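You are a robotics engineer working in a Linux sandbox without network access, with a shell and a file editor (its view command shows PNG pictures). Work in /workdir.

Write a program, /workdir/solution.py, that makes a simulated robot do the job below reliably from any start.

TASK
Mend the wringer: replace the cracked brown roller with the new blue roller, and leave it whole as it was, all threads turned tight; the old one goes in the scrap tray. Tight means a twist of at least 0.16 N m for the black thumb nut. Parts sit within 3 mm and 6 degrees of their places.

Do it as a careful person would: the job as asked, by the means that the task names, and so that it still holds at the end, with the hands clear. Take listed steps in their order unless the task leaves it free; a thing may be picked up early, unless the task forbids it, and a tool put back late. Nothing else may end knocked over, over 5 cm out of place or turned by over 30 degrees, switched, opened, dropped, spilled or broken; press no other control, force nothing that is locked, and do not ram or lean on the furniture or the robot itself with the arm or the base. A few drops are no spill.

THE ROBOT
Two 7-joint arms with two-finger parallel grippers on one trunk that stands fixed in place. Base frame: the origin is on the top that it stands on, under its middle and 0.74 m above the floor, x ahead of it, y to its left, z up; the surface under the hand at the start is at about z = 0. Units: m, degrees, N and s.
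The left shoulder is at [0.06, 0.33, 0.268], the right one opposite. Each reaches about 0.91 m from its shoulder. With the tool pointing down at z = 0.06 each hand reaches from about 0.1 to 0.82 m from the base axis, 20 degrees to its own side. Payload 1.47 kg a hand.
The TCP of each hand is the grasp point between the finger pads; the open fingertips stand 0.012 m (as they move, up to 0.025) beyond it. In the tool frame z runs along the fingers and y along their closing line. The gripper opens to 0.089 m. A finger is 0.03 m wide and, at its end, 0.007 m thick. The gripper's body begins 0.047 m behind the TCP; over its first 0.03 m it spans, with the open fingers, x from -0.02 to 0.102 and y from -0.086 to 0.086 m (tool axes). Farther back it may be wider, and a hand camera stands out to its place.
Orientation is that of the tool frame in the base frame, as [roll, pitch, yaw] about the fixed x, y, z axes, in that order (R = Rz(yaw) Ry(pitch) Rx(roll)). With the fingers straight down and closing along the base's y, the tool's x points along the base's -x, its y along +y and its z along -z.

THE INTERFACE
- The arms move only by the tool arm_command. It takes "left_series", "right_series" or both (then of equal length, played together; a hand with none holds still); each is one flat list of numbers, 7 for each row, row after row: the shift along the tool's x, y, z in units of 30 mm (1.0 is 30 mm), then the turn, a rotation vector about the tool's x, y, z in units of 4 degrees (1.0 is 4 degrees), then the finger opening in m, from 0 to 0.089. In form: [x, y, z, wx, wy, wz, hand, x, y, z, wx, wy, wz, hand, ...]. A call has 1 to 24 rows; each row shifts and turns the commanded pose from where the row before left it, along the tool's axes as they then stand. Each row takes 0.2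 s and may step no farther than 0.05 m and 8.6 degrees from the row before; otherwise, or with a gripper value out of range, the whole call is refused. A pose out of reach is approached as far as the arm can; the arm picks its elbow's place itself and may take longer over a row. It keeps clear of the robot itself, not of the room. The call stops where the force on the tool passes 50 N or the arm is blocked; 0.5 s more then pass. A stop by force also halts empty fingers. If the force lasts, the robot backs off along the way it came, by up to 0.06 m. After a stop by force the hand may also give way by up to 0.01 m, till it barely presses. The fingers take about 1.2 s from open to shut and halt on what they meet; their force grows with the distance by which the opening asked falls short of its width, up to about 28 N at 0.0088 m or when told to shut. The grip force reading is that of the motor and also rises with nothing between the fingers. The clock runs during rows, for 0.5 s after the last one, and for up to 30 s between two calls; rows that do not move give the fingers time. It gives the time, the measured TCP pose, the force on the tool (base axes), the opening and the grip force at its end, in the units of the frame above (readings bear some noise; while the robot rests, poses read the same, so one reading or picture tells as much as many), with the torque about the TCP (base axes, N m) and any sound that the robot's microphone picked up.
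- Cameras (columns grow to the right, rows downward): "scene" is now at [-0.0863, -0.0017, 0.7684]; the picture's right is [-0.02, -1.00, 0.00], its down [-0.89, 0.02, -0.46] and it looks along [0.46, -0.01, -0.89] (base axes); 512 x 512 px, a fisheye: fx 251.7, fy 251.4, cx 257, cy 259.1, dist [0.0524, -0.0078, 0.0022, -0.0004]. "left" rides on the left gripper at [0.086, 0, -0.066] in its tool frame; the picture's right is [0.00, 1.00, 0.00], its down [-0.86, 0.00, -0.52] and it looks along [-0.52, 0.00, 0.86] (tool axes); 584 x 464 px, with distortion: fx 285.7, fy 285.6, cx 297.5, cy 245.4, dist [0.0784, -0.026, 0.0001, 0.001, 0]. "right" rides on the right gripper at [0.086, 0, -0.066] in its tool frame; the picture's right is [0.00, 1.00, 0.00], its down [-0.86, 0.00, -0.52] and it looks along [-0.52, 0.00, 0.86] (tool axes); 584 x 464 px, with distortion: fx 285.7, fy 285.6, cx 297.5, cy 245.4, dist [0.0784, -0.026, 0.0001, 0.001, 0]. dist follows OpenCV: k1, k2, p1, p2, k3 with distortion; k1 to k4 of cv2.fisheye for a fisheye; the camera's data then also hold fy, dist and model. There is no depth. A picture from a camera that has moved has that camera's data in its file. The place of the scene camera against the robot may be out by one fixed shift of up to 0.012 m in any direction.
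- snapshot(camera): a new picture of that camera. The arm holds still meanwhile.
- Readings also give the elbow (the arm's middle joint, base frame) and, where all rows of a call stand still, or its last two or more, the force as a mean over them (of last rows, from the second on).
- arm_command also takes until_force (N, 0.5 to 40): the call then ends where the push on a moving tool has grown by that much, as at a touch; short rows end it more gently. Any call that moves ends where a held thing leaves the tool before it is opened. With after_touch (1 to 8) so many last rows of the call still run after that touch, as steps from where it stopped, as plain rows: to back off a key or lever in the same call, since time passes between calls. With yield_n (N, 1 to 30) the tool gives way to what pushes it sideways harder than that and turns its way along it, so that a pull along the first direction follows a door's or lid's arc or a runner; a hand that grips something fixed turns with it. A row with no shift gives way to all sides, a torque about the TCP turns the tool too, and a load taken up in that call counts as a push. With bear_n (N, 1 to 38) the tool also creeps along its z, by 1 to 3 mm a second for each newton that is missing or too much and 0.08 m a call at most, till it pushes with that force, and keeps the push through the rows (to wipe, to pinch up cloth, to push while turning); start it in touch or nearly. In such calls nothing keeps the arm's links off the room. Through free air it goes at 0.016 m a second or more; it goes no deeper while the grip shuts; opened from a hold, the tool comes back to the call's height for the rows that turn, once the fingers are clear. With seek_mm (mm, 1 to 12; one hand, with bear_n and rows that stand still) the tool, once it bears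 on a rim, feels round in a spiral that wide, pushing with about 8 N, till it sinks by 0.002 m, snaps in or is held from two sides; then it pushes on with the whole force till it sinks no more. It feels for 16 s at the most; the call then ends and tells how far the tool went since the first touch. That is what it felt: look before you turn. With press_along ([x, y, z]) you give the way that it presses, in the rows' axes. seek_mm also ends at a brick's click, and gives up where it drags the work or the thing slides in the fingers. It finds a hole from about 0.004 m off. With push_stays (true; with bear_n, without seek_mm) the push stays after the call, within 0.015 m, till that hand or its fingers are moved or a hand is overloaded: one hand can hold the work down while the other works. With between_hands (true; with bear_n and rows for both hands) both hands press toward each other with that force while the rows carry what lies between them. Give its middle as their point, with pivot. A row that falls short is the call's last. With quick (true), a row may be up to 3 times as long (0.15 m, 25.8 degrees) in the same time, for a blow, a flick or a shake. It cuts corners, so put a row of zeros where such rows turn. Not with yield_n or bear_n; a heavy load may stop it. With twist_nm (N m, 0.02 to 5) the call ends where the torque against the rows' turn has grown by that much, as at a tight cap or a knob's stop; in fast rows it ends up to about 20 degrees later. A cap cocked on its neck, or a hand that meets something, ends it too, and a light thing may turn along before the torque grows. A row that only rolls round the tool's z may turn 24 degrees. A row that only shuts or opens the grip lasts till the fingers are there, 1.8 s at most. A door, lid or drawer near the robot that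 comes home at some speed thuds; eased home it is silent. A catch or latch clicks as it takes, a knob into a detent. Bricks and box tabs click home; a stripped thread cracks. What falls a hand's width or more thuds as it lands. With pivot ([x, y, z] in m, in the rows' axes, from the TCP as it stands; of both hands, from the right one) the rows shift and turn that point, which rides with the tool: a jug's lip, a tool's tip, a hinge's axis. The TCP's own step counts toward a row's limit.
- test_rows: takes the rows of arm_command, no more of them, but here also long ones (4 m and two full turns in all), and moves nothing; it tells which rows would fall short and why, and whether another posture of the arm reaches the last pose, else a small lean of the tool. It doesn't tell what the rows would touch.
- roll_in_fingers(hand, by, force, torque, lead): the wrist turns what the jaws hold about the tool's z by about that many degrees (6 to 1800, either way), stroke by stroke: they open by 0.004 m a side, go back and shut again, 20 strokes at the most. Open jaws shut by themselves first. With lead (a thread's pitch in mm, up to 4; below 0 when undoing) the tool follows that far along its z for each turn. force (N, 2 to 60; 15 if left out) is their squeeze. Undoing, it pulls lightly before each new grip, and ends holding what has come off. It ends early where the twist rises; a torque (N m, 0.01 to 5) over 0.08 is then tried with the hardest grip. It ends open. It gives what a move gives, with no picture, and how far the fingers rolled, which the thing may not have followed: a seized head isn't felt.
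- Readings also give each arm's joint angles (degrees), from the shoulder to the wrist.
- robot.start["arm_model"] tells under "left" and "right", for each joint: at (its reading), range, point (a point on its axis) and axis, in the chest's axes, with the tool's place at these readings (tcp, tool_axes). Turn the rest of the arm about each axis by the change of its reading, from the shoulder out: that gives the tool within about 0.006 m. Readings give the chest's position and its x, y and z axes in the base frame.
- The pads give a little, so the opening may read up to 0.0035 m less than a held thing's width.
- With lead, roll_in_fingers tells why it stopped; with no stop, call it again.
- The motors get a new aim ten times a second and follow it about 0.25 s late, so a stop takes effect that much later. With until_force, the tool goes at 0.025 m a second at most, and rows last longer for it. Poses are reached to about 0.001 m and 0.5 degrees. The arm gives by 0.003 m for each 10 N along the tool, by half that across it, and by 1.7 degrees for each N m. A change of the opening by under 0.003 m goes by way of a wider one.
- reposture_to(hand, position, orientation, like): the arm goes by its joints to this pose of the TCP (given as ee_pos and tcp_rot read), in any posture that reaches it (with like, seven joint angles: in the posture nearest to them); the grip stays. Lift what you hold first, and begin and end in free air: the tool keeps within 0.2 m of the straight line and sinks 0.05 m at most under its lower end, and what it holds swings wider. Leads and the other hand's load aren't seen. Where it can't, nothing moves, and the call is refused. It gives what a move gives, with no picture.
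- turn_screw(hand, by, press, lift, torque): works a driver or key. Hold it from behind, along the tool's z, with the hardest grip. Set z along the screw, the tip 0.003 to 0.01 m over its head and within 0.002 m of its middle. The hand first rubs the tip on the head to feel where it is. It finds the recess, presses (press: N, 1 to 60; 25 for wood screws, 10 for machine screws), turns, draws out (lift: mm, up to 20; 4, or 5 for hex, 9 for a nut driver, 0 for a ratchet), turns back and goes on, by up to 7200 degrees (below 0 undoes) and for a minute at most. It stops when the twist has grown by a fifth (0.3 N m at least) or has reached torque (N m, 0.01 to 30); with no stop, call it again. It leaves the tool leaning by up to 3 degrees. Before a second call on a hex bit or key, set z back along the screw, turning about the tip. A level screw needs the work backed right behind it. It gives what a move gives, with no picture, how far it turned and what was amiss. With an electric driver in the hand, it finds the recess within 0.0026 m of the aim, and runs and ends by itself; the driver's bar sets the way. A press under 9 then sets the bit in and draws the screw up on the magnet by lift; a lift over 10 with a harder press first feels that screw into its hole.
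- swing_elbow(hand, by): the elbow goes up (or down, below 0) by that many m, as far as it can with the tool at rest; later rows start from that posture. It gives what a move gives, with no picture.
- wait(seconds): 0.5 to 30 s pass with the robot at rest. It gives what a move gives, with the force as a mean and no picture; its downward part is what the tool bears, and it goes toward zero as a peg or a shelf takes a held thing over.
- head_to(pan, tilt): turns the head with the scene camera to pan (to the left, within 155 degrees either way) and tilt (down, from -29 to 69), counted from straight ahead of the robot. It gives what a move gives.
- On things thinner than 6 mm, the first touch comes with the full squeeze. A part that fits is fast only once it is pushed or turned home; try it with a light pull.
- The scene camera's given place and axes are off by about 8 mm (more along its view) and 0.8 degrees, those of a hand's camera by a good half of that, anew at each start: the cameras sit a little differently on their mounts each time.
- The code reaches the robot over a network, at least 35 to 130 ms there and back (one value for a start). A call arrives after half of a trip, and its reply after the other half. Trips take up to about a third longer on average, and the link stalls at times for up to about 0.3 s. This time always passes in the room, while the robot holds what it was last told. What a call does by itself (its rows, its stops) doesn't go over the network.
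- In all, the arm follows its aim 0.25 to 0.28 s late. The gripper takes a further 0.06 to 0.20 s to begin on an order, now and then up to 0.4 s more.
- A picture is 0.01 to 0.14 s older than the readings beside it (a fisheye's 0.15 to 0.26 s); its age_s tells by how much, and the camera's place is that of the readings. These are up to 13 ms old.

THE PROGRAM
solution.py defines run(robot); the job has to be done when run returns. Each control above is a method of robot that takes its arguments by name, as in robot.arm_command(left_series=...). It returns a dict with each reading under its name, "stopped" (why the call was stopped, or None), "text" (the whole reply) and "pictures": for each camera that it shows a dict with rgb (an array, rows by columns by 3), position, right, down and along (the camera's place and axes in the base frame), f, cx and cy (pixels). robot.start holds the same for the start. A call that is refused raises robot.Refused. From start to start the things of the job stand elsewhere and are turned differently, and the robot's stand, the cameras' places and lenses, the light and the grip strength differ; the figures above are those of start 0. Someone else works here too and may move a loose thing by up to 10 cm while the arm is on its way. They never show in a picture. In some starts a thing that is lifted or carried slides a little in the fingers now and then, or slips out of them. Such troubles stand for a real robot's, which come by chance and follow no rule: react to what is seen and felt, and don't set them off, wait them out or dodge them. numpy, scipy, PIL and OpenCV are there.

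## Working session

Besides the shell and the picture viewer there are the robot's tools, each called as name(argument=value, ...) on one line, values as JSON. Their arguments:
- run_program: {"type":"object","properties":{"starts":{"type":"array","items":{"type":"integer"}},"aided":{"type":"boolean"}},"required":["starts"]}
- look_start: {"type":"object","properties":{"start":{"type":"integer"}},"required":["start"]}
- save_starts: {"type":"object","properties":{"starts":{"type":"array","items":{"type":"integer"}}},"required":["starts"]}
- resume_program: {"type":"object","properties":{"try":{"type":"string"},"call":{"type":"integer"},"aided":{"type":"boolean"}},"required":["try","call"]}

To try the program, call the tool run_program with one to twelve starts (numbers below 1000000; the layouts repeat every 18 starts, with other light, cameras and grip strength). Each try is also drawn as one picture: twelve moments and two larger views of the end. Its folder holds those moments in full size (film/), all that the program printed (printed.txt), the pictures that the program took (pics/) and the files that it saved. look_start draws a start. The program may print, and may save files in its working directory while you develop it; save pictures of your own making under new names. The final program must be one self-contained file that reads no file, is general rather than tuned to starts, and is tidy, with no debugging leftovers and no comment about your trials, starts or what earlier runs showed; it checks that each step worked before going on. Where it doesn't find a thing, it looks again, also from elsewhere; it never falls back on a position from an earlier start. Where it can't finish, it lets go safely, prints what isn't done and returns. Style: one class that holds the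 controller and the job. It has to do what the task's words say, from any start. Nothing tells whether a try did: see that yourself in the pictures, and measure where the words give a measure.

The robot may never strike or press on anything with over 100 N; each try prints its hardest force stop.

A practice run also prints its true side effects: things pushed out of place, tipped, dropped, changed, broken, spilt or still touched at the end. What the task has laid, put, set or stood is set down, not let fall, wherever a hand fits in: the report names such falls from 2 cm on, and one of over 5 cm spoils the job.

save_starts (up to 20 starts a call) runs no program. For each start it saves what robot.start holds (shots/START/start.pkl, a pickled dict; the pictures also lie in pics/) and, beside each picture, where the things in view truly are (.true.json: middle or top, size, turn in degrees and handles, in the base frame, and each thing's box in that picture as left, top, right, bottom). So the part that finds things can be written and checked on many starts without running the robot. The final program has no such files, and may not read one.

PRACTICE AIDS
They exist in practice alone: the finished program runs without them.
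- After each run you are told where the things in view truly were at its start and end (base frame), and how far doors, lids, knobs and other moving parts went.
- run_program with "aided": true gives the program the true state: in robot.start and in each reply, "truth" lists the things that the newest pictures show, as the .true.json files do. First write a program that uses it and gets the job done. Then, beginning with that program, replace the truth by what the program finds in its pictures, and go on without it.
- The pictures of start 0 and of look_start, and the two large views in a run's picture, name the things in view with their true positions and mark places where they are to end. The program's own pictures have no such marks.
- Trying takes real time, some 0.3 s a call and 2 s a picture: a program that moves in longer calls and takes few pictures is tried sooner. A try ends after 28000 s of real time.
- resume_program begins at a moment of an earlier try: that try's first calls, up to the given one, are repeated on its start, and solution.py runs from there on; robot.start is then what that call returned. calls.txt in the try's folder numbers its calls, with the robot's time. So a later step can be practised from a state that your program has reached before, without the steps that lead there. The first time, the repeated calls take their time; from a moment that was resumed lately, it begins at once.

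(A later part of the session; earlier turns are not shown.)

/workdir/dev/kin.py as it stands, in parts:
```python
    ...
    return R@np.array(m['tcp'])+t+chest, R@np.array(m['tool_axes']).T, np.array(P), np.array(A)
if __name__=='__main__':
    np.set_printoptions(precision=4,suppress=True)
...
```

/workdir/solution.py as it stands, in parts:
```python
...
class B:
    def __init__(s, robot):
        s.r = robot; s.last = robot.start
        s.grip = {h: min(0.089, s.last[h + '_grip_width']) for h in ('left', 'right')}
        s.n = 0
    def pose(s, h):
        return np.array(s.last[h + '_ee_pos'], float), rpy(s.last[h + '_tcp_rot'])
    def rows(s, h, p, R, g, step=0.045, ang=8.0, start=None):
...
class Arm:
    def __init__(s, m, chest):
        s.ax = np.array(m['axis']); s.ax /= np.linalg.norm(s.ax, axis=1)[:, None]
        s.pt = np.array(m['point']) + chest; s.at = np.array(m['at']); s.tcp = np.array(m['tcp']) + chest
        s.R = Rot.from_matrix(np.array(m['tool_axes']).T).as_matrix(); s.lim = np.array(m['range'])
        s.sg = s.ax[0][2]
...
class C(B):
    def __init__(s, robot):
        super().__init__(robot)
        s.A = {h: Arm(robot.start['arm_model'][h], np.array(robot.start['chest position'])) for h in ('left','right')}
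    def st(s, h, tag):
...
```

View /tmp/m.png

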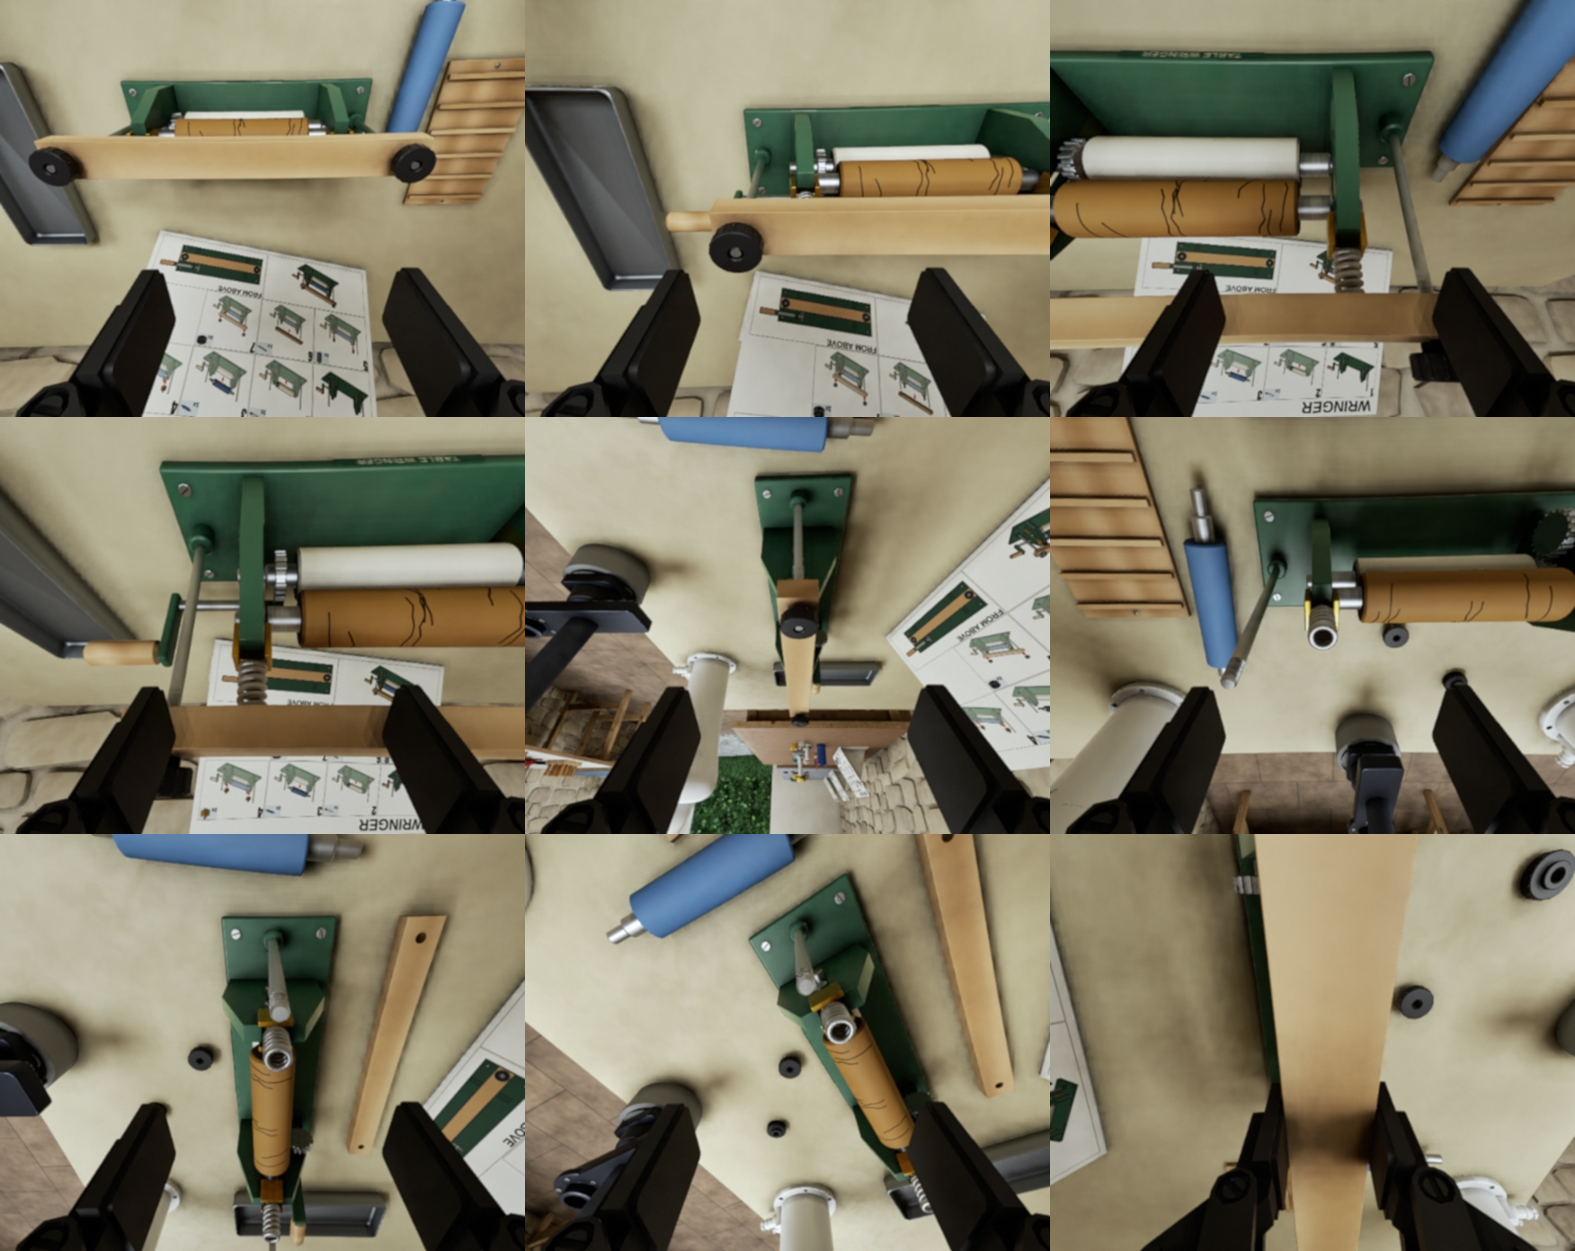

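```bash
cd /workdir; cat > dev/p1.py <<'E'
"""Replaces the cracked roller of a table wringer with the new one."""
import itertools

import cv2
import numpy as np
from scipy.spatial.transform import Rotation

HANDS = ('left', 'right')
OPEN = 0.089


def shift(x=0.0, y=0.0, z=0.0):
    pose = np.eye(4)
    pose[:3, 3] = x, y, z
    return pose


def spin(vector):
    pose = np.eye(4)
    pose[:3, :3] = cv2.Rodrigues(np.asarray(vector, float))[0]
    return pose


def turn(axis, degrees):
    return spin(np.radians(degrees) * np.eye(3)['xyz'.index(axis)])


def turn_vector(pose):
    return Rotation.from_matrix(pose[:3, :3]).as_rotvec()


def placed(pose, points):
    return np.asarray(points, float) @ pose[:3, :3].T + pose[:3, 3]


def at_height(pose, z):
    return shift(z=z - pose[2, 3]) @ pose


def gap(a, b):
    """Distance (m) and angle (degrees) between two poses."""
    return np.linalg.norm(a[:3, 3] - b[:3, 3]), np.degrees(np.linalg.norm(turn_vector(inv(a) @ b)))


def bearing_of(vector):
    return np.degrees(np.arctan2(vector[1], vector[0]))


def wrap(degrees):
    return (degrees + 180) % 360 - 180


def downward(heading=0.0, lean=0.0, roll=0.0):
    """Tool pointing down, its camera toward `heading`; `lean` tips the fingers that way."""
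    return turn('z', heading) @ turn('x', 180 + roll) @ turn('y', lean)


def box(xs, ys, zs):
    return np.array(list(itertools.product(xs, ys, zs)), float)


def cylinder(radius, ends, axis='z', sides=32):
    angles = np.arange(sides) * 2 * np.pi / sides
    points = np.array([[radius * np.cos(a), radius * np.sin(a), e] for e in ends for a in angles])
    return np.roll(points, 1, axis=1) if axis == 'x' else points


def tip_reach(opening):
    """How far the fingertips stand beyond the TCP."""
    return np.sqrt(0.055 ** 2 - (opening / 2 - 0.009) ** 2) - 0.0299


def finger_solids(opening):
    tip, inner = tip_reach(opening), opening / 2
    sections = [(0.015, 0.008, tip - 0.02, tip), (0.016, 0.017, tip - 0.044, tip - 0.02),
                (0.02, 0.04, -0.06, tip - 0.044)]
    return [box((-half, half), (side * inner, side * (inner + thick)), (back, front))
            for side in (1, -1) for half, thick, back, front in sections]


inv = np.linalg.inv
E
cat > dev/p2.py <<'E'


class WringerRepair:
    def __init__(self, robot):
        self.robot = robot
        self.state = robot.start
        self.opening = dict.fromkeys(HANDS, OPEN)
        self.mount = {camera: np.eye(4) for camera in HANDS + ('scene',)}
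        self.arms = {hand: self.read_arm(hand) for hand in HANDS}

    # ---- kinematics

    def read_arm(self, hand):
        model, chest = self.robot.start['arm_model'][hand], self.robot.start['chest position']
        axes = np.array(model['axis']) / np.linalg.norm(model['axis'], axis=1)[:, None]
        tool = shift(*np.add(model['tcp'], chest))
        tool[:3, :3] = Rotation.from_matrix(np.transpose(model['tool_axes'])).as_matrix()
        return dict(axes=axes, points=np.add(model['point'], chest), at=np.array(model['at']),
                    range=np.array(model['range']), tool=tool, sense=np.sign(axes[0, 2]))

    def forward(self, hand, joints):
        arm, frame, points, axes = self.arms[hand], np.eye(4), [], []
        for axis, point, angle in zip(arm['axes'], arm['points'], np.radians(joints - arm['at'])):
            points.append(placed(frame, point))
            axes.append(frame[:3, :3] @ axis)
            joint = spin(axis * angle)
            joint[:3, 3] = point - joint[:3, :3] @ point
            frame = frame @ joint
        return frame @ arm['tool'], np.array(points), np.array(axes)

    def solve(self, hand, pose):
        """Joint angles of the elbow-up posture for a tool pose, or None."""
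        arm, azimuth = self.arms[hand], self.azimuth(hand, pose[:3, 3] - 0.25 * pose[:3, 2])
        roll = wrap(azimuth - bearing_of(pose[:3, 1]) - 90)
        joints = np.array([arm['sense'] * azimuth, -10, 0, 120, 0, 70, arm['sense'] * roll])
        for step in range(40):
            tool, points, axes = self.forward(hand, joints)
            error = np.r_[pose[:3, 3] - tool[:3, 3], 0.3 * turn_vector(pose @ inv(tool))]
            if np.linalg.norm(error) < 3e-4:
                return joints
            jacobian = np.vstack([np.cross(axes, tool[:3, 3] - points).T, 0.3 * axes.T])
            jacobian[:, 2] *= step >= 15
            change = jacobian.T @ np.linalg.solve(jacobian @ jacobian.T + 1e-4 * np.eye(6), error)
            joints = joints + np.degrees(change) * min(1, 0.4 / np.abs(change).max())
            joints[6] = wrap(joints[6])
            joints = np.clip(joints, arm['range'][:, 0] + 3, arm['range'][:, 1] - 3)
        return None

    def shoulder(self, hand):
        return self.arms[hand]['points'][0, :2]

    def azimuth(self, hand, point):
        return bearing_of(point[:2] - self.shoulder(hand))

    def around_shoulder(self, hand, outward, radius, z, lean):
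        """A pose at an azimuth counted from straight ahead toward the hand's own side."""
        heading = outward * np.sign(self.shoulder(hand)[1])
        return shift(*self.shoulder(hand), z) @ turn('z', heading) @ shift(radius) @ downward(0, lean)

    # ---- motion

    def tool(self, hand):
        pose = shift(*self.state[hand + '_ee_pos'])
        pose[:3, :3] = Rotation.from_euler('xyz', self.state[hand + '_tcp_rot'], degrees=True).as_matrix()
        return pose

    def width(self, hand):
        return self.state[hand + '_grip_width']

    def rows(self, hand, poses, step, angle):
        rows, start = [], self.tool(hand)
        for pose in poses:
            distance, degrees = gap(start, pose)
            count = max(1, int(np.ceil(max(distance / step, degrees / angle))))
            change = inv(start) @ pose
            rotation = turn_vector(change) / count
            for i in range(count):
                along = placed(spin(-rotation * i), change[:3, 3] / count)
                rows.append([*along / 0.03, *np.degrees(rotation) / 4, self.opening[hand]])
            start = pose
        return rows

    def send(self, hand, rows, **options):
        """Plays rows; returns why they were stopped, or None."""
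        for i in range(0, len(rows), 24):
            series = {hand + '_series': np.ravel(rows[i:i + 24]).tolist()}
            self.state = self.robot.arm_command(**series, **options)
            if self.state['stopped']:
                return self.state['stopped']
        return None

    def move(self, hand, *poses, step=0.03, angle=7.0, **options):
        return self.send(hand, self.rows(hand, poses, step, angle), **options)

    def settle(self, hand, pose, tolerance=0.0006):
        for _ in range(4):
            distance, degrees = gap(self.tool(hand), pose)
            if distance < tolerance and degrees < 0.4:
                break
            self.move(hand, pose)
        return gap(self.tool(hand), pose)[0] < 0.003

    def grip(self, hand, opening):
        self.opening[hand] = opening
        self.send(hand, [[0, 0, 0, 0, 0, 0, opening]])

    def swing(self, hand, pose):
        """Takes an empty hand to a high pose by its joints, in the elbow-up posture."""
        joints = self.solve(hand, pose)
        if joints is None:
            return False
        angles = Rotation.from_matrix(pose[:3, :3]).as_euler('xyz', degrees=True)
        try:
            self.state = self.robot.reposture_to(hand=hand, position=pose[:3, 3].tolist(),
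                                                 orientation=angles.tolist(), like=joints.tolist())
        except self.robot.Refused:
            return False
        return gap(self.tool(hand), pose)[0] < 0.01
E
cat > dev/hook.py <<'E'


import pickle as _pickle, time as _time
_LOG = open('log.txt', 'w')
def log(*a):
    print(*a, file=_LOG, flush=True)
class _Spy:
    def __init__(s, robot):
        s._r = robot; s.start = robot.start; s.Refused = robot.Refused; s.n = 0; s.meta = []; s.truth = None
        _pickle.dump(robot.start, open('start.pkl', 'wb'))
    def __getattr__(s, name):
        import sys
        def call(**kw):
            f = sys._getframe(1); who = []
            while f and len(who) < 4 and f.f_code.co_name != 'run':
                if f.f_code.co_name not in ('send', 'move', '<lambda>', '<genexpr>', '<listcomp>'): who.append(f.f_code.co_name)
                f = f.f_back
            try: r = getattr(s._r, name)(**kw)
            except s.Refused as e:
                log('REFUSED', name, who, str(e)[:200]); raise
            h = kw.get('hand') or kw.get('camera') or ('left' if 'left_series' in kw else 'right')
            if name == 'snapshot':
                s.n += 1; s.truth = r.get('truth')
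                pic = dict(r['pictures'][h]); pic['png'] = cv2.imencode('.png', pic.pop('rgb'))[1]
                with open('snaps.pkl', 'ab') as out:
                    _pickle.dump(dict(n=s.n, who=who, camera=h, pic=pic, state={k: v for k, v in r.items() if k not in ('pictures', 'text')}), out)
                log('  snap', s.n, h, '<'.join(who))
            elif name == 'test_rows':
                log('  test', '<'.join(who[:2]), r['text'][:150].replace('\n', ' '))
            elif h in ('left', 'right'):
                log('%6.1f' % r['time'], h[0], '<'.join(who[:3]), r[h + '_ee_pos'], r[h + '_tcp_rot'], 'F', r[h + '_contact_force'], 'T', r[h + '_ft_torque'], 'w', r[h + '_grip_width'], r[h + '_finger_force'],
                    np.round(r[h + '_joint angles']).astype(int).tolist(), (r['stopped'] or '')[20:70], r.get('sound', ''))
            return r
        return call
E
cat > dev/s1.py <<'E'
def run(robot):
    robot = _Spy(robot); w = WringerRepair(robot)
    def snap(c): return robot.snapshot(camera=c)
    for h in HANDS: log(w.swing(h, w.around_shoulder(h, 40, 0.28, 0.42, 20)))
    w.state = robot.head_to(pan=0, tilt=60)
    snap('scene')
    for h in ('right', 'left'):
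        for az, r in ((-10, 0.33), (-50, 0.33), (95, 0.25), (40, 0.28)):
            log(w.swing(h, w.around_shoulder(h, az, r, 0.42, 20))); snap(h)
    h = 'left'
    nuts = [np.array(t['centre']) for t in robot.start['truth'] if t['name'] == 'black thumb nut']
    c = [t for t in robot.start['truth'] if t['name'] == 'pressure bar'][0]['centre']
    nuts = [np.array([c[0], c[1] + s * .15, 0.2]) for s in (1, -1)]
    n = nuts[1]; az = w.azimuth(h, n)
    w.swing(h, shift(*n) @ shift(z=0.15) @ downward(az - 135))
    for hd, lean, d in ((-135, 0, 0.05), (-45, 25, 0.05), (45, 0, 0.05), (135, 25, 0.05), (135, 0, 0.13), (45, 25, 0.13), (-45, 0, 0.13), (-135, 25, 0.13)):
        w.move(h, shift(*n) @ downward(az + hd, lean) @ shift(z=-d)); snap(h)
    w.move(h, at_height(w.tool(h), 0.35))
    n = nuts[0]; az = w.azimuth(h, n)
    w.swing(h, shift(*n) @ shift(z=0.15) @ downward(az - 135))
    for hd, lean, d in ((-135, 0, 0.05), (-45, 0, 0.05), (45, 25, 0.05), (135, 0, 0.05)):
        w.move(h, shift(*n) @ downward(az + hd, lean) @ shift(z=-d)); snap(h)
    for g in (0.06, 0.04, 0.0):
        w.move(h, at_height(w.tool(h), 0.33)); w.grip(h, g); snap(h)
E
cat dev/p1.py dev/p2.py dev/hook.py dev/s1.py > solution.py; python3 - <<'E'
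import pickle,sys,time
sys.path.insert(0,'/workdir'); import os; os.chdir('/tmp')
from solution import *
class R: start=pickle.load(open('/workdir/shots/0/start.pkl','rb'))
w=WringerRepair(R)
for h in HANDS:
  for az,r in ((40,.28),(-10,.33),(-50,.33),(95,.25)):
    t=time.time(); q=w.solve(h,w.around_shoulder(h,az,r,.42,20)); print(h,az,np.round(q),w.forward(h,q)[1][3].round(2),round(time.time()-t,4))
for hd in (-135,-45,45,135,175,185):
  for lean in (0,25):
    print(hd,lean,np.round(w.solve('left',shift(.295,.12,.25)@downward(w.azimuth('left',np.array([.295,.12]))+hd,lean))))
print(downward(180,32)[:3,:3].round(2))
E
```

```text
left 40 [-40. -52.   0. 132.   0.  80.   0.] [-0.09  0.2   0.49] 0.0039
left -10 [ 10. -43.   0. 128.   0.  75.   0.] [-0.1   0.36  0.52] 0.002
left -50 [ 50. -43.   0. 128.   0.  75.   0.] [-0.04  0.45  0.52] 0.0019
left 95 [-95. -58.   0. 134.   0.  84.   0.] [0.08 0.11 0.47] 0.0023
right 40 [-40. -52.   0. 132.   0.  80.   0.] [-0.09 -0.2   0.49] 0.0023
right -10 [ 10. -43.   0. 128.   0.  75.   0.] [-0.1  -0.36  0.52] 0.0023
right -50 [ 50. -43.   0. 128.   0.  75.   0.] [-0.04 -0.45  0.52] 0.0019
right 95 [-95. -58.   0. 134.   0.  84.   0.] [ 0.08 -0.11  0.47] 0.0023
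-135 0 [  42.  -32.    0.  142.    0.   69. -135.]
-135 25 [  31.  -14.    0.  127.   14.   88. -149.]
-45 0 [ 42. -32.   0. 142.   0.  69. -45.]
-45 25 [ 29. -45.   0. 156.  25.  58. -70.]
45 0 [ 42. -32.   0. 142.   0.  69.  45.]
45 25 [ 55. -45.   0. 156. -25.  58.  70.]
135 0 [ 42. -32.   0. 142.   0.  69. 135.]
135 25 [ 52. -14.   0. 127. -14.  88. 149.]AttributeError: 'NoneType' object has no attribute 'rint'

The above exception was the direct cause of the following exception:

Traceback (most recent call last):
  File "<stdin>", line 11, in <module>
TypeError: loop of ufunc does not support argument 0 of type NoneType which has no callable rint method
```

```bash
cd /workdir; python3 - <<'E'
s=open('dev/p2.py').read()
s=s.replace("""            jacobian[:, 2] *= step >= 15
""","""            if step < 15:
                jacobian[:, 2] = 0
            else:
                jacobian[:, (joints <= lowest) | (joints >= highest)] = 0
""").replace("""            joints = np.clip(joints, arm['range'][:, 0] + 3, arm['range'][:, 1] - 3)
""","""            joints = np.clip(joints, lowest, highest)
""").replace("""        for step in range(40):
""","""        lowest, highest = (arm['range'] + [3, -3]).T
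        for step in range(30):
""")
open('dev/p2.py','w').write(s)
E
cat dev/p1.py dev/p2.py dev/hook.py dev/s1.py > solution.py; python3 - <<'E'
import pickle,sys,time
sys.path.insert(0,'/workdir'); import os; os.chdir('/tmp')
from solution import *
class R: start=pickle.load(open('/workdir/shots/0/start.pkl','rb'))
w=WringerRepair(R)
for hd in (170,175,185):
  for lean in (0,25):
    q=w.solve('left',shift(.295,.12,.25)@downward(w.azimuth('left',np.array([.295,.12]))+hd,lean));print(hd,lean,None if q is None else q.round())
print(downward(180,32)[:3,:3].round(2))
E
```

```text
170 0 [ 42. -32.   0. 142.   0.  69. 170.]
170 25 [ 36. -10.   7. 122.  -2.  92. 172.]
175 0 [ 35. -32.   6. 142.   3.  69. 172.]
175 25 [ 11. -11.  30. 122.   2.  92. 172.]
185 0 [  49.  -32.   -6.  142.   -3.   69. -172.]
185 25 [  73.  -11.  -30.  122.   -2.   92. -172.]
[[-0.85  0.   -0.53]
 [ 0.    1.    0.  ]
 [ 0.53  0.   -0.85]]
```

run_program(starts=[19,20,22,23,25,26,27,28,29,30,32,33], aided=true)

```text
start 19: the program ran to its end; ended at 78 s after 56 calls; force stops 0; side effects: none; picture: runs/009_start19/film.png
truly, at the start (base frame, m): white geared roller middle [0.194, 0.32, 0.062], turned -90.0 degrees; blue roller middle [0.057, 0.507, 0.02], turned -67.0 degrees; pressure bar middle [0.194, 0.32, 0.176], turned -90.0 degrees; bronze bearing middle [0.195, 0.425, 0.129], turned -90.0 degrees; pressure spring middle [0.195, 0.425, 0.151], turned -90.0 degrees; black thumb nut middle [0.195, 0.47, 0.195], turned -90.0 degrees; black thumb nut middle [0.195, 0.17, 0.195], turned -90.0 degrees; cracked brown roller middle [0.194, 0.32, 0.102], turned -90.0 degrees; wringer scrap top [0.265, -0.03, 0.004], turned -90.0 degrees
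truly, at the end (base frame, m): white geared roller middle [0.194, 0.32, 0.062], turned -90.0 degrees; blue roller middle [0.057, 0.507, 0.02], turned -67.0 degrees; pressure bar middle [0.194, 0.32, 0.176], turned -90.0 degrees; bronze bearing middle [0.195, 0.425, 0.129], turned -90.0 degrees; black thumb nut middle [0.195, 0.47, 0.195], turned -90.0 degrees; cracked brown roller middle [0.194, 0.32, 0.102], turned -90.0 degrees; wringer scrap top [0.265, -0.03, 0.004], turned -90.0 degrees; leaflet middle [0.486, 0.383, 0.133], turned -69.0 degrees

start 20: the program ran to its end; ended at 77 s after 56 calls; force stops 0; side effects: none; picture: runs/009_start20/film.png
truly, at the start (base frame, m): white geared roller middle [0.294, 0.32, 0.062], turned -90.0 degrees; blue roller middle [0.077, 0.508, 0.02], turned 122.0 degrees; pressure bar middle [0.294, 0.32, 0.176], turned -90.0 degrees; black thumb nut middle [0.295, 0.47, 0.195], turned -90.0 degrees; black thumb nut middle [0.295, 0.17, 0.195], turned -90.0 degrees; cracked brown roller middle [0.294, 0.32, 0.102], turned -90.0 degrees; wringer scrap top [0.365, -0.03, 0.004], turned -90.0 degrees
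truly, at the end (base frame, m): white geared roller middle [0.294, 0.32, 0.062], turned -90.0 degrees; blue roller middle [0.077, 0.508, 0.02], turned 122.0 degrees; pressure bar middle [0.294, 0.32, 0.176], turned -90.0 degrees; bronze bearing middle [0.295, 0.425, 0.129], turned -90.0 degrees; bronze bearing middle [0.295, 0.215, 0.129], turned -90.0 degrees; black thumb nut middle [0.295, 0.47, 0.195], turned -90.0 degrees; cracked brown roller middle [0.294, 0.32, 0.102], turned -90.0 degrees; wringer scrap top [0.365, -0.03, 0.004], turned -90.0 degrees

start 22: the program ran to its end; ended at 82 s after 56 calls; force stops 0; side effects: none; picture: runs/009_start22/film.png
truly, at the start (base frame, m): white geared roller middle [0.244, 0.02, 0.062], turned -90.0 degrees; blue roller middle [0.257, 0.21, 0.02], turned -179.0 degrees; pressure bar middle [0.244, 0.02, 0.176], turned -90.0 degrees; bronze bearing middle [0.245, 0.125, 0.129], turned -90.0 degrees; black thumb nut middle [0.245, 0.17, 0.195], turned -90.0 degrees; black thumb nut middle [0.245, -0.13, 0.195], turned -90.0 degrees; cracked brown roller middle [0.244, 0.02, 0.102], turned -90.0 degrees; wringer scrap top [0.315, -0.33, 0.004], turned -90.0 degrees; leaflet middle [0.642, -0.02, 0.133], turned -83.0 degrees
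truly, at the end (base frame, m): white geared roller middle [0.244, 0.02, 0.062], turned -90.0 degrees; blue roller middle [0.257, 0.21, 0.02], turned -179.0 degrees; pressure bar middle [0.244, 0.02, 0.176], turned -90.0 degrees; black thumb nut middle [0.245, 0.17, 0.195], turned -90.0 degrees; black thumb nut middle [0.245, -0.13, 0.195], turned -90.0 degrees; cracked brown roller middle [0.244, 0.02, 0.102], turned -90.0 degrees; wringer scrap top [0.315, -0.33, 0.004], turned -90.0 degrees

start 23: the program ran to its end; ended at 79 s after 56 calls; force stops 0; side effects: none; picture: runs/009_start23/film.png
truly, at the start (base frame, m): white geared roller middle [0.294, 0.02, 0.062], turned -90.0 degrees; blue roller middle [0.12, 0.221, 0.02], turned -4.0 degrees; pressure bar middle [0.294, 0.02, 0.176], turned -90.0 degrees; bronze bearing middle [0.295, 0.125, 0.129], turned -90.0 degrees; black thumb nut middle [0.295, 0.17, 0.195], turned -90.0 degrees; black thumb nut middle [0.295, -0.13, 0.195], turned -90.0 degrees; cracked brown roller middle [0.294, 0.02, 0.102], turned -90.0 degrees; wringer scrap top [0.365, -0.33, 0.004], turned -90.0 degrees; leaflet middle [0.569, -0.018, 0.133], turned -97.0 degrees; scrap tray middle [0.365, -0.33, 0.015], turned -90.0 degrees
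truly, at the end (base frame, m): white geared roller middle [0.294, 0.02, 0.062], turned -90.0 degrees; blue roller middle [0.12, 0.221, 0.02], turned -4.0 degrees; pressure bar middle [0.294, 0.02, 0.176], turned -90.0 degrees; bronze bearing middle [0.295, -0.085, 0.129], turned -90.0 degrees; black thumb nut middle [0.295, 0.17, 0.195], turned -90.0 degrees; black thumb nut middle [0.295, -0.13, 0.195], turned -90.0 degrees; cracked brown roller middle [0.294, 0.02, 0.102], turned -90.0 degrees; wringer scrap top [0.365, -0.33, 0.004], turned -90.0 degrees; leaflet middle [0.569, -0.018, 0.133], turned -97.0 degrees

start 25: the program ran to its end; ended at 74 s after 56 calls; force stops 0; side effects: none; picture: runs/009_start25/film.png
truly, at the start (base frame, m): white geared roller middle [0.244, 0.07, 0.062], turned -90.0 degrees; blue roller middle [0.426, 0.204, 0.02], turned -72.0 degrees; pressure bar middle [0.244, 0.07, 0.176], turned -90.0 degrees; black thumb nut middle [0.245, 0.22, 0.195], turned -90.0 degrees; black thumb nut middle [0.245, -0.08, 0.195], turned -90.0 degrees; cracked brown roller middle [0.244, 0.07, 0.102], turned -90.0 degrees; wringer scrap top [0.315, -0.28, 0.004], turned -90.0 degrees
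truly, at the end (base frame, m): white geared roller middle [0.244, 0.07, 0.062], turned -90.0 degrees; blue roller middle [0.426, 0.204, 0.02], turned -72.0 degrees; pressure bar middle [0.244, 0.07, 0.176], turned -90.0 degrees; black thumb nut middle [0.245, 0.22, 0.195], turned -90.0 degrees; black thumb nut middle [0.245, -0.08, 0.195], turned -90.0 degrees; cracked brown roller middle [0.244, 0.07, 0.102], turned -90.0 degrees; wringer scrap top [0.315, -0.28, 0.004], turned -90.0 degrees

start 26: the program ran to its end; ended at 77 s after 56 calls; force stops 0; side effects: none; picture: runs/009_start26/film.png
truly, at the start (base frame, m): white geared roller middle [0.294, 0.32, 0.062], turned -90.0 degrees; blue roller middle [0.113, 0.499, 0.02], turned -48.0 degrees; pressure bar middle [0.294, 0.32, 0.176], turned -90.0 degrees; black thumb nut middle [0.295, 0.47, 0.195], turned -90.0 degrees; black thumb nut middle [0.295, 0.17, 0.195], turned -90.0 degrees; cracked brown roller middle [0.294, 0.32, 0.102], turned -90.0 degrees; wringer scrap top [0.365, -0.03, 0.004], turned -90.0 degrees
truly, at the end (base frame, m): white geared roller middle [0.294, 0.32, 0.062], turned -90.0 degrees; blue roller middle [0.113, 0.499, 0.02], turned -48.0 degrees; pressure bar middle [0.294, 0.32, 0.176], turned -90.0 degrees; bronze bearing middle [0.295, 0.425, 0.129], turned -90.0 degrees; bronze bearing middle [0.295, 0.215, 0.129], turned -90.0 degrees; black thumb nut middle [0.295, 0.47, 0.195], turned -90.0 degrees; cracked brown roller middle [0.294, 0.32, 0.102], turned -90.0 degrees; wringer scrap top [0.365, -0.03, 0.004], turned -90.0 degrees

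start 27: the program ran to its end; ended at 78 s after 56 calls; force stops 0; side effects: none; picture: runs/009_start27/film.png
truly, at the start (base frame, m): white geared roller middle [0.294, 0.32, 0.062], turned -90.0 degrees; pressure bar middle [0.294, 0.32, 0.176], turned -90.0 degrees; bronze bearing middle [0.295, 0.425, 0.129], turned -90.0 degrees; bronze bearing middle [0.295, 0.215, 0.129], turned -90.0 degrees; black thumb nut middle [0.295, 0.47, 0.195], turned -90.0 degrees; black thumb nut middle [0.295, 0.17, 0.195], turned -90.0 degrees; cracked brown roller middle [0.294, 0.32, 0.102], turned -90.0 degrees; wringer scrap top [0.365, -0.03, 0.004], turned -90.0 degrees
truly, at the end (base frame, m): white geared roller middle [0.294, 0.32, 0.062], turned -90.0 degrees; blue roller middle [0.071, 0.518, 0.02], turned 81.0 degrees; pressure bar middle [0.294, 0.32, 0.176], turned -90.0 degrees; bronze bearing middle [0.295, 0.425, 0.129], turned -90.0 degrees; bronze bearing middle [0.295, 0.215, 0.129], turned -90.0 degrees; black thumb nut middle [0.295, 0.47, 0.195], turned -90.0 degrees; black thumb nut middle [0.295, 0.17, 0.195], turned -90.0 degrees; cracked brown roller middle [0.294, 0.32, 0.102], turned -90.0 degrees; wringer scrap top [0.365, -0.03, 0.004], turned -90.0 degrees

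start 28: the program ran to its end; ended at 78 s after 56 calls; force stops 0; side effects: none; picture: runs/009_start28/film.png
truly, at the start (base frame, m): white geared roller middle [0.195, 0.32, 0.062], turned -90.0 degrees; blue roller middle [0.063, 0.631, 0.02], turned -57.0 degrees; pressure bar middle [0.194, 0.32, 0.176], turned -90.0 degrees; bronze bearing middle [0.195, 0.425, 0.129], turned -90.0 degrees; pressure spring middle [0.195, 0.425, 0.151], turned -90.0 degrees; black thumb nut middle [0.195, 0.47, 0.195], turned -90.0 degrees; black thumb nut middle [0.195, 0.17, 0.195], turned -90.0 degrees; cracked brown roller middle [0.195, 0.32, 0.102], turned -90.0 degrees; wringer scrap top [0.265, -0.03, 0.004], turned -90.0 degrees; scrap tray middle [0.265, -0.03, 0.015], turned -90.0 degrees
truly, at the end (base frame, m): white geared roller middle [0.195, 0.32, 0.062], turned -90.0 degrees; blue roller middle [0.063, 0.631, 0.02], turned -57.0 degrees; pressure bar middle [0.194, 0.32, 0.176], turned -90.0 degrees; bronze bearing middle [0.195, 0.425, 0.129], turned -90.0 degrees; black thumb nut middle [0.195, 0.47, 0.195], turned -90.0 degrees; cracked brown roller middle [0.195, 0.32, 0.102], turned -90.0 degrees; wringer scrap top [0.265, -0.03, 0.004], turned -90.0 degrees

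start 29: the program ran to its end; ended at 79 s after 56 calls; force stops 0; side effects: none; picture: runs/009_start29/film.png
truly, at the start (base frame, m): white geared roller middle [0.294, 0.22, 0.062], turned -90.0 degrees; blue roller middle [0.206, 0.481, 0.02], turned 136.0 degrees; pressure bar middle [0.294, 0.22, 0.176], turned -90.0 degrees; bronze bearing middle [0.295, 0.325, 0.129], turned -90.0 degrees; bronze bearing middle [0.295, 0.115, 0.129], turned -90.0 degrees; black thumb nut middle [0.295, 0.37, 0.195], turned -90.0 degrees; black thumb nut middle [0.295, 0.07, 0.195], turned -90.0 degrees; cracked brown roller middle [0.294, 0.22, 0.102], turned -90.0 degrees; wringer scrap top [0.365, -0.13, 0.004], turned -90.0 degrees
truly, at the end (base frame, m): white geared roller middle [0.294, 0.22, 0.062], turned -90.0 degrees; blue roller middle [0.206, 0.481, 0.02], turned 136.0 degrees; pressure bar middle [0.294, 0.22, 0.176], turned -90.0 degrees; bronze bearing middle [0.295, 0.325, 0.129], turned -90.0 degrees; bronze bearing middle [0.295, 0.115, 0.129], turned -90.0 degrees; black thumb nut middle [0.295, 0.37, 0.195], turned -90.0 degrees; black thumb nut middle [0.295, 0.07, 0.195], turned -90.0 degrees; cracked brown roller middle [0.294, 0.22, 0.102], turned -90.0 degrees; wringer scrap top [0.365, -0.13, 0.004], turned -90.0 degrees; leaflet middle [0.582, 0.168, 0.133], turned -106.0 degrees

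start 30: the program ran to its end; ended at 76 s after 56 calls; force stops 0; side effects: none; picture: runs/009_start30/film.png
truly, at the start (base frame, m): white geared roller middle [0.194, 0.32, 0.062], turned -90.0 degrees; blue roller middle [0.058, 0.624, 0.02], turned 88.0 degrees; pressure bar middle [0.194, 0.32, 0.176], turned -90.0 degrees; bronze bearing middle [0.195, 0.425, 0.129], turned -90.0 degrees; pressure spring middle [0.195, 0.425, 0.151], turned -90.0 degrees; black thumb nut middle [0.195, 0.47, 0.195], turned -90.0 degrees; black thumb nut middle [0.195, 0.17, 0.195], turned -90.0 degrees; cracked brown roller middle [0.194, 0.32, 0.102], turned -90.0 degrees; wringer scrap top [0.265, -0.03, 0.004], turned -90.0 degrees; scrap tray middle [0.265, -0.03, 0.015], turned -90.0 degrees
truly, at the end (base frame, m): white geared roller middle [0.194, 0.32, 0.062], turned -90.0 degrees; blue roller middle [0.058, 0.624, 0.02], turned 88.0 degrees; pressure bar middle [0.194, 0.32, 0.176], turned -90.0 degrees; bronze bearing middle [0.195, 0.425, 0.129], turned -90.0 degrees; black thumb nut middle [0.195, 0.47, 0.195], turned -90.0 degrees; cracked brown roller middle [0.194, 0.32, 0.102], turned -90.0 degrees; wringer scrap top [0.265, -0.03, 0.004], turned -90.0 degrees; leaflet middle [0.481, 0.358, 0.133], turned -72.0 degrees

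start 32: the program ran to its end; ended at 81 s after 56 calls; force stops 0; side effects: none; picture: runs/009_start32/film.png
truly, at the start (base frame, m): white geared roller middle [0.195, 0.32, 0.062], turned -90.0 degrees; blue roller middle [-0.002, 0.724, 0.02], turned 39.0 degrees; pressure bar middle [0.194, 0.32, 0.176], turned -90.0 degrees; bronze bearing middle [0.195, 0.425, 0.129], turned -90.0 degrees; pressure spring middle [0.195, 0.425, 0.151], turned -90.0 degrees; black thumb nut middle [0.195, 0.47, 0.195], turned -90.0 degrees; black thumb nut middle [0.195, 0.17, 0.195], turned -90.0 degrees; cracked brown roller middle [0.195, 0.32, 0.102], turned -90.0 degrees; wringer scrap top [0.265, -0.03, 0.004], turned -90.0 degrees; scrap tray middle [0.265, -0.03, 0.015], turned -90.0 degrees
truly, at the end (base frame, m): white geared roller middle [0.195, 0.32, 0.062], turned -90.0 degrees; blue roller middle [-0.002, 0.724, 0.02], turned 39.0 degrees; pressure bar middle [0.194, 0.32, 0.176], turned -90.0 degrees; bronze bearing middle [0.195, 0.425, 0.129], turned -90.0 degrees; black thumb nut middle [0.195, 0.47, 0.195], turned -90.0 degrees; cracked brown roller middle [0.195, 0.32, 0.102], turned -90.0 degrees; wringer scrap top [0.265, -0.03, 0.004], turned -90.0 degrees

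start 33: the program ran to its end; ended at 80 s after 56 calls; force stops 0; side effects: none; picture: runs/009_start33/film.png
truly, at the start (base frame, m): white geared roller middle [0.195, 0.32, 0.062], turned -90.0 degrees; blue roller middle [0.145, 0.53, 0.02], turned 163.0 degrees; pressure bar middle [0.194, 0.32, 0.176], turned -90.0 degrees; bronze bearing middle [0.195, 0.425, 0.129], turned -90.0 degrees; pressure spring middle [0.195, 0.425, 0.151], turned -90.0 degrees; black thumb nut middle [0.195, 0.47, 0.195], turned -90.0 degrees; black thumb nut middle [0.195, 0.17, 0.195], turned -90.0 degrees; cracked brown roller middle [0.195, 0.32, 0.102], turned -90.0 degrees; wringer scrap top [0.265, -0.03, 0.004], turned -90.0 degrees; scrap tray middle [0.265, -0.03, 0.015], turned -90.0 degrees; leaflet middle [0.488, 0.324, 0.133], turned -81.0 degrees
truly, at the end (base frame, m): white geared roller middle [0.195, 0.32, 0.062], turned -90.0 degrees; blue roller middle [0.145, 0.53, 0.02], turned 163.0 degrees; pressure bar middle [0.194, 0.32, 0.176], turned -90.0 degrees; bronze bearing middle [0.195, 0.425, 0.129], turned -90.0 degrees; black thumb nut middle [0.195, 0.47, 0.195], turned -90.0 degrees; cracked brown roller middle [0.195, 0.32, 0.102], turned -90.0 degrees; wringer scrap top [0.265, -0.03, 0.004], turned -90.0 degrees; leaflet middle [0.488, 0.324, 0.133], turned -81.0 degrees
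```

```bash
cd /workdir; cat > dev/snaps.py <<'E'
import pickle, cv2, numpy as np, glob, sys
def load(d):
    out=[]
    with open(d+'/snaps.pkl','rb') as f:
        while True:
            try: s=pickle.load(f)
            except EOFError: break
            s['pic']['rgb']=cv2.imdecode(s['pic'].pop('png'),1); out.append(s)
    return out
def sheet(ims,cols,sc,out='/tmp/m.png'):
    ims=[cv2.resize(i,None,fx=sc,fy=sc,interpolation=cv2.INTER_AREA if sc<1 else cv2.INTER_CUBIC) for i in ims]
    h=max(i.shape[0] for i in ims); w=max(i.shape[1] for i in ims)
    W=np.zeros((h*((len(ims)+cols-1)//cols),w*cols,3),np.uint8)
    for k,i in enumerate(ims): W[k//cols*h:k//cols*h+i.shape[0],k%cols*w:k%cols*w+i.shape[1]]=i if i.ndim==3 else i[...,None]
    cv2.imwrite(out,W[:,:,::-1])
if __name__=='__main__':
    S=load(sys.argv[1]); idx=[int(a) for a in sys.argv[4:]] or range(1,len(S)+1)
    ims=[]
    for i in idx:
        im=S[i-1]['pic']['rgb'].copy(); cv2.putText(im,'%d %s'%(i,'<'.join(S[i-1]['who'][1:3])),(5,22),0,0.7,(255,0,0),2); ims.append(im)
    sheet(ims,int(sys.argv[2]),float(sys.argv[3]))
E
grep -c . runs/009_start19/log.txt; grep -h -E "REFUSED|False" runs/009_*/log.txt | cut -c1-250| sort | uniq -c; sed -n 28,60p runs/009_start19/log.txt | cut -c1-170; python3 dev/snaps.py runs/009_start19 6 0.48
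```

```text
66
      1 False
      1 REFUSED reposture_to ['swing'] it found no way there; nothing moved
  26.9 l swing [0.275, 0.5094, 0.42] [-179.8, -20.2, 39.9] F [-0.2, -0.6, -0.3] T [-0.01, 0.02, -0.02] w 0.0886 0.0 [-39, -52, 0, 132, 0, 80, 0]  
True
  snap 9 left snap
  30.4 l swing [0.1942, 0.1699, 0.3498] [-179.8, -0.2, 174.8] F [-0.1, 0.2, 0.6] T [-0.04, -0.04, 0.01] w 0.0886 0.1 [52, -53, -1, 137, 0, 95, -134]  
  31.7 l  [0.1941, 0.1709, 0.2497] [179.9, 0.0, 174.9] F [-0.9, 0.3, -0.6] T [0.03, -0.01, -0.01] w 0.0886 0.1 [51, -57, -1, 156, -1, 82, -134]  
  snap 10 left snap
  35.2 l  [0.1956, 0.1901, 0.2459] [-179.9, -24.9, -95.0] F [1.4, 0.1, -0.8] T [0.02, -0.03, -0.03] w 0.0886 0.1 [20, -76, -3, 167, 21, 83, -77]  
  snap 11 left snap
  38.7 l  [0.194, 0.1705, 0.2499] [179.8, 0.0, -5.1] F [-0.1, -0.2, 1.1] T [0.03, 0.0, 0.02] w 0.0886 0.1 [-8, -75, 34, 153, 33, 98, 2]  
  snap 12 left snap
  42.5 l  [0.1921, 0.149, 0.2455] [179.8, -25.3, 85.0] F [-0.3, 0.1, 0.3] T [-0.04, 0.02, -0.03] w 0.0886 0.1 [-23, -85, 55, 139, 32, 108, 88]  
  snap 13 left snap
  44.0 l  [0.1945, 0.171, 0.3314] [-179.9, 0.1, 84.9] F [-0.3, -1.6, 0.3] T [0.03, 0.0, 0.01] w 0.0886 0.1 [-24, -75, 30, 137, 32, 112, 82]  
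  snap 14 left snap
  47.4 l  [0.1402, 0.1747, 0.3163] [179.6, -25.3, -5.0] F [0.1, -0.3, -0.9] T [0.0, 0.02, 0.0] w 0.0886 0.0 [20, -95, 28, 153, 20, 96, 25]  
  snap 15 left snap
  50.9 l  [0.194, 0.1703, 0.3299] [179.5, 0.2, -94.9] F [0.4, 0.6, -0.4] T [-0.03, 0.03, 0.0] w 0.0886 0.0 [47, -54, 2, 141, 2, 93, -47]  
  snap 16 left snap
  54.4 l  [0.2484, 0.1651, 0.3189] [179.9, -24.6, 175.2] F [0.2, 0.6, 0.3] T [0.02, -0.01, 0.02] w 0.0886 0.0 [78, -34, -36, 126, -2, 101, -134]  
  snap 17 left snap
  55.4 l  [0.2478, 0.165, 0.3485] [179.9, -24.6, 175.2] F [-0.4, 0.2, 0.0] T [0.03, -0.04, 0.01] w 0.0886 0.0 [78, -34, -34, 121, -1, 105, -134]  
  58.5 l swing [0.1937, 0.4698, 0.3501] [-179.9, 0.1, -88.7] F [-0.4, -0.2, 0.0] T [0.0, 0.01, 0.04] w 0.0886 0.1 [-42, -56, -2, 138, -2, 97, -132]  
  59.9 l  [0.1949, 0.4708, 0.2498] [179.9, -0.2, -88.8] F [-0.3, -0.3, 0.7] T [0.03, -0.03, 0.02] w 0.0886 0.0 [-42, -61, -3, 157, -3, 84, -132]  
  snap 18 left snap
  63.2 l  [0.1934, 0.4691, 0.2497] [-179.8, 0.0, 1.3] F [0.3, -1.2, -0.6] T [0.0, -0.02, 0.01] w 0.0886 0.1 [-70, -64, 16, 157, 14, 87, -63]  
  snap 19 left snap
  67.2 l  [0.1945, 0.4488, 0.2462] [-180.0, -24.9, 91.2] F [0.0, -0.8, 0.0] T [0.01, 0.02, 0.0] w 0.0886 0.0 [-51, -90, 26, 168, 9, 83, 45]  
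  snap 20 left snap
  70.7 l  [0.1929, 0.4707, 0.2498] [-180.0, -0.2, -178.6] F [0.5, 0.4, 0.3] T [0.0, 0.0, 0.02] w 0.0886 0.0 [-76, -65, 19, 156, 17, 88, 113]  
  snap 21 left snap
  71.9 l  [0.1928, 0.4708, 0.3302] [-180.0, -0.2, -178.8] F [-0.1, -0.1, -0.8] T [-0.06, 0.0, 0.01] w 0.0886 0.1 [-78, -61, 16, 142, 14, 98, 113]  
  73.3 l grip [0.1929, 0.4709, 0.3301] [-180.0, -0.2, -178.8] F [0.5, -0.9, -0.4] T [0.0, -0.04, -0.01] w 0.0598 0.1 [-78, -61, 16, 142, 14, 98, 113]  
  snap 22 left snap
```

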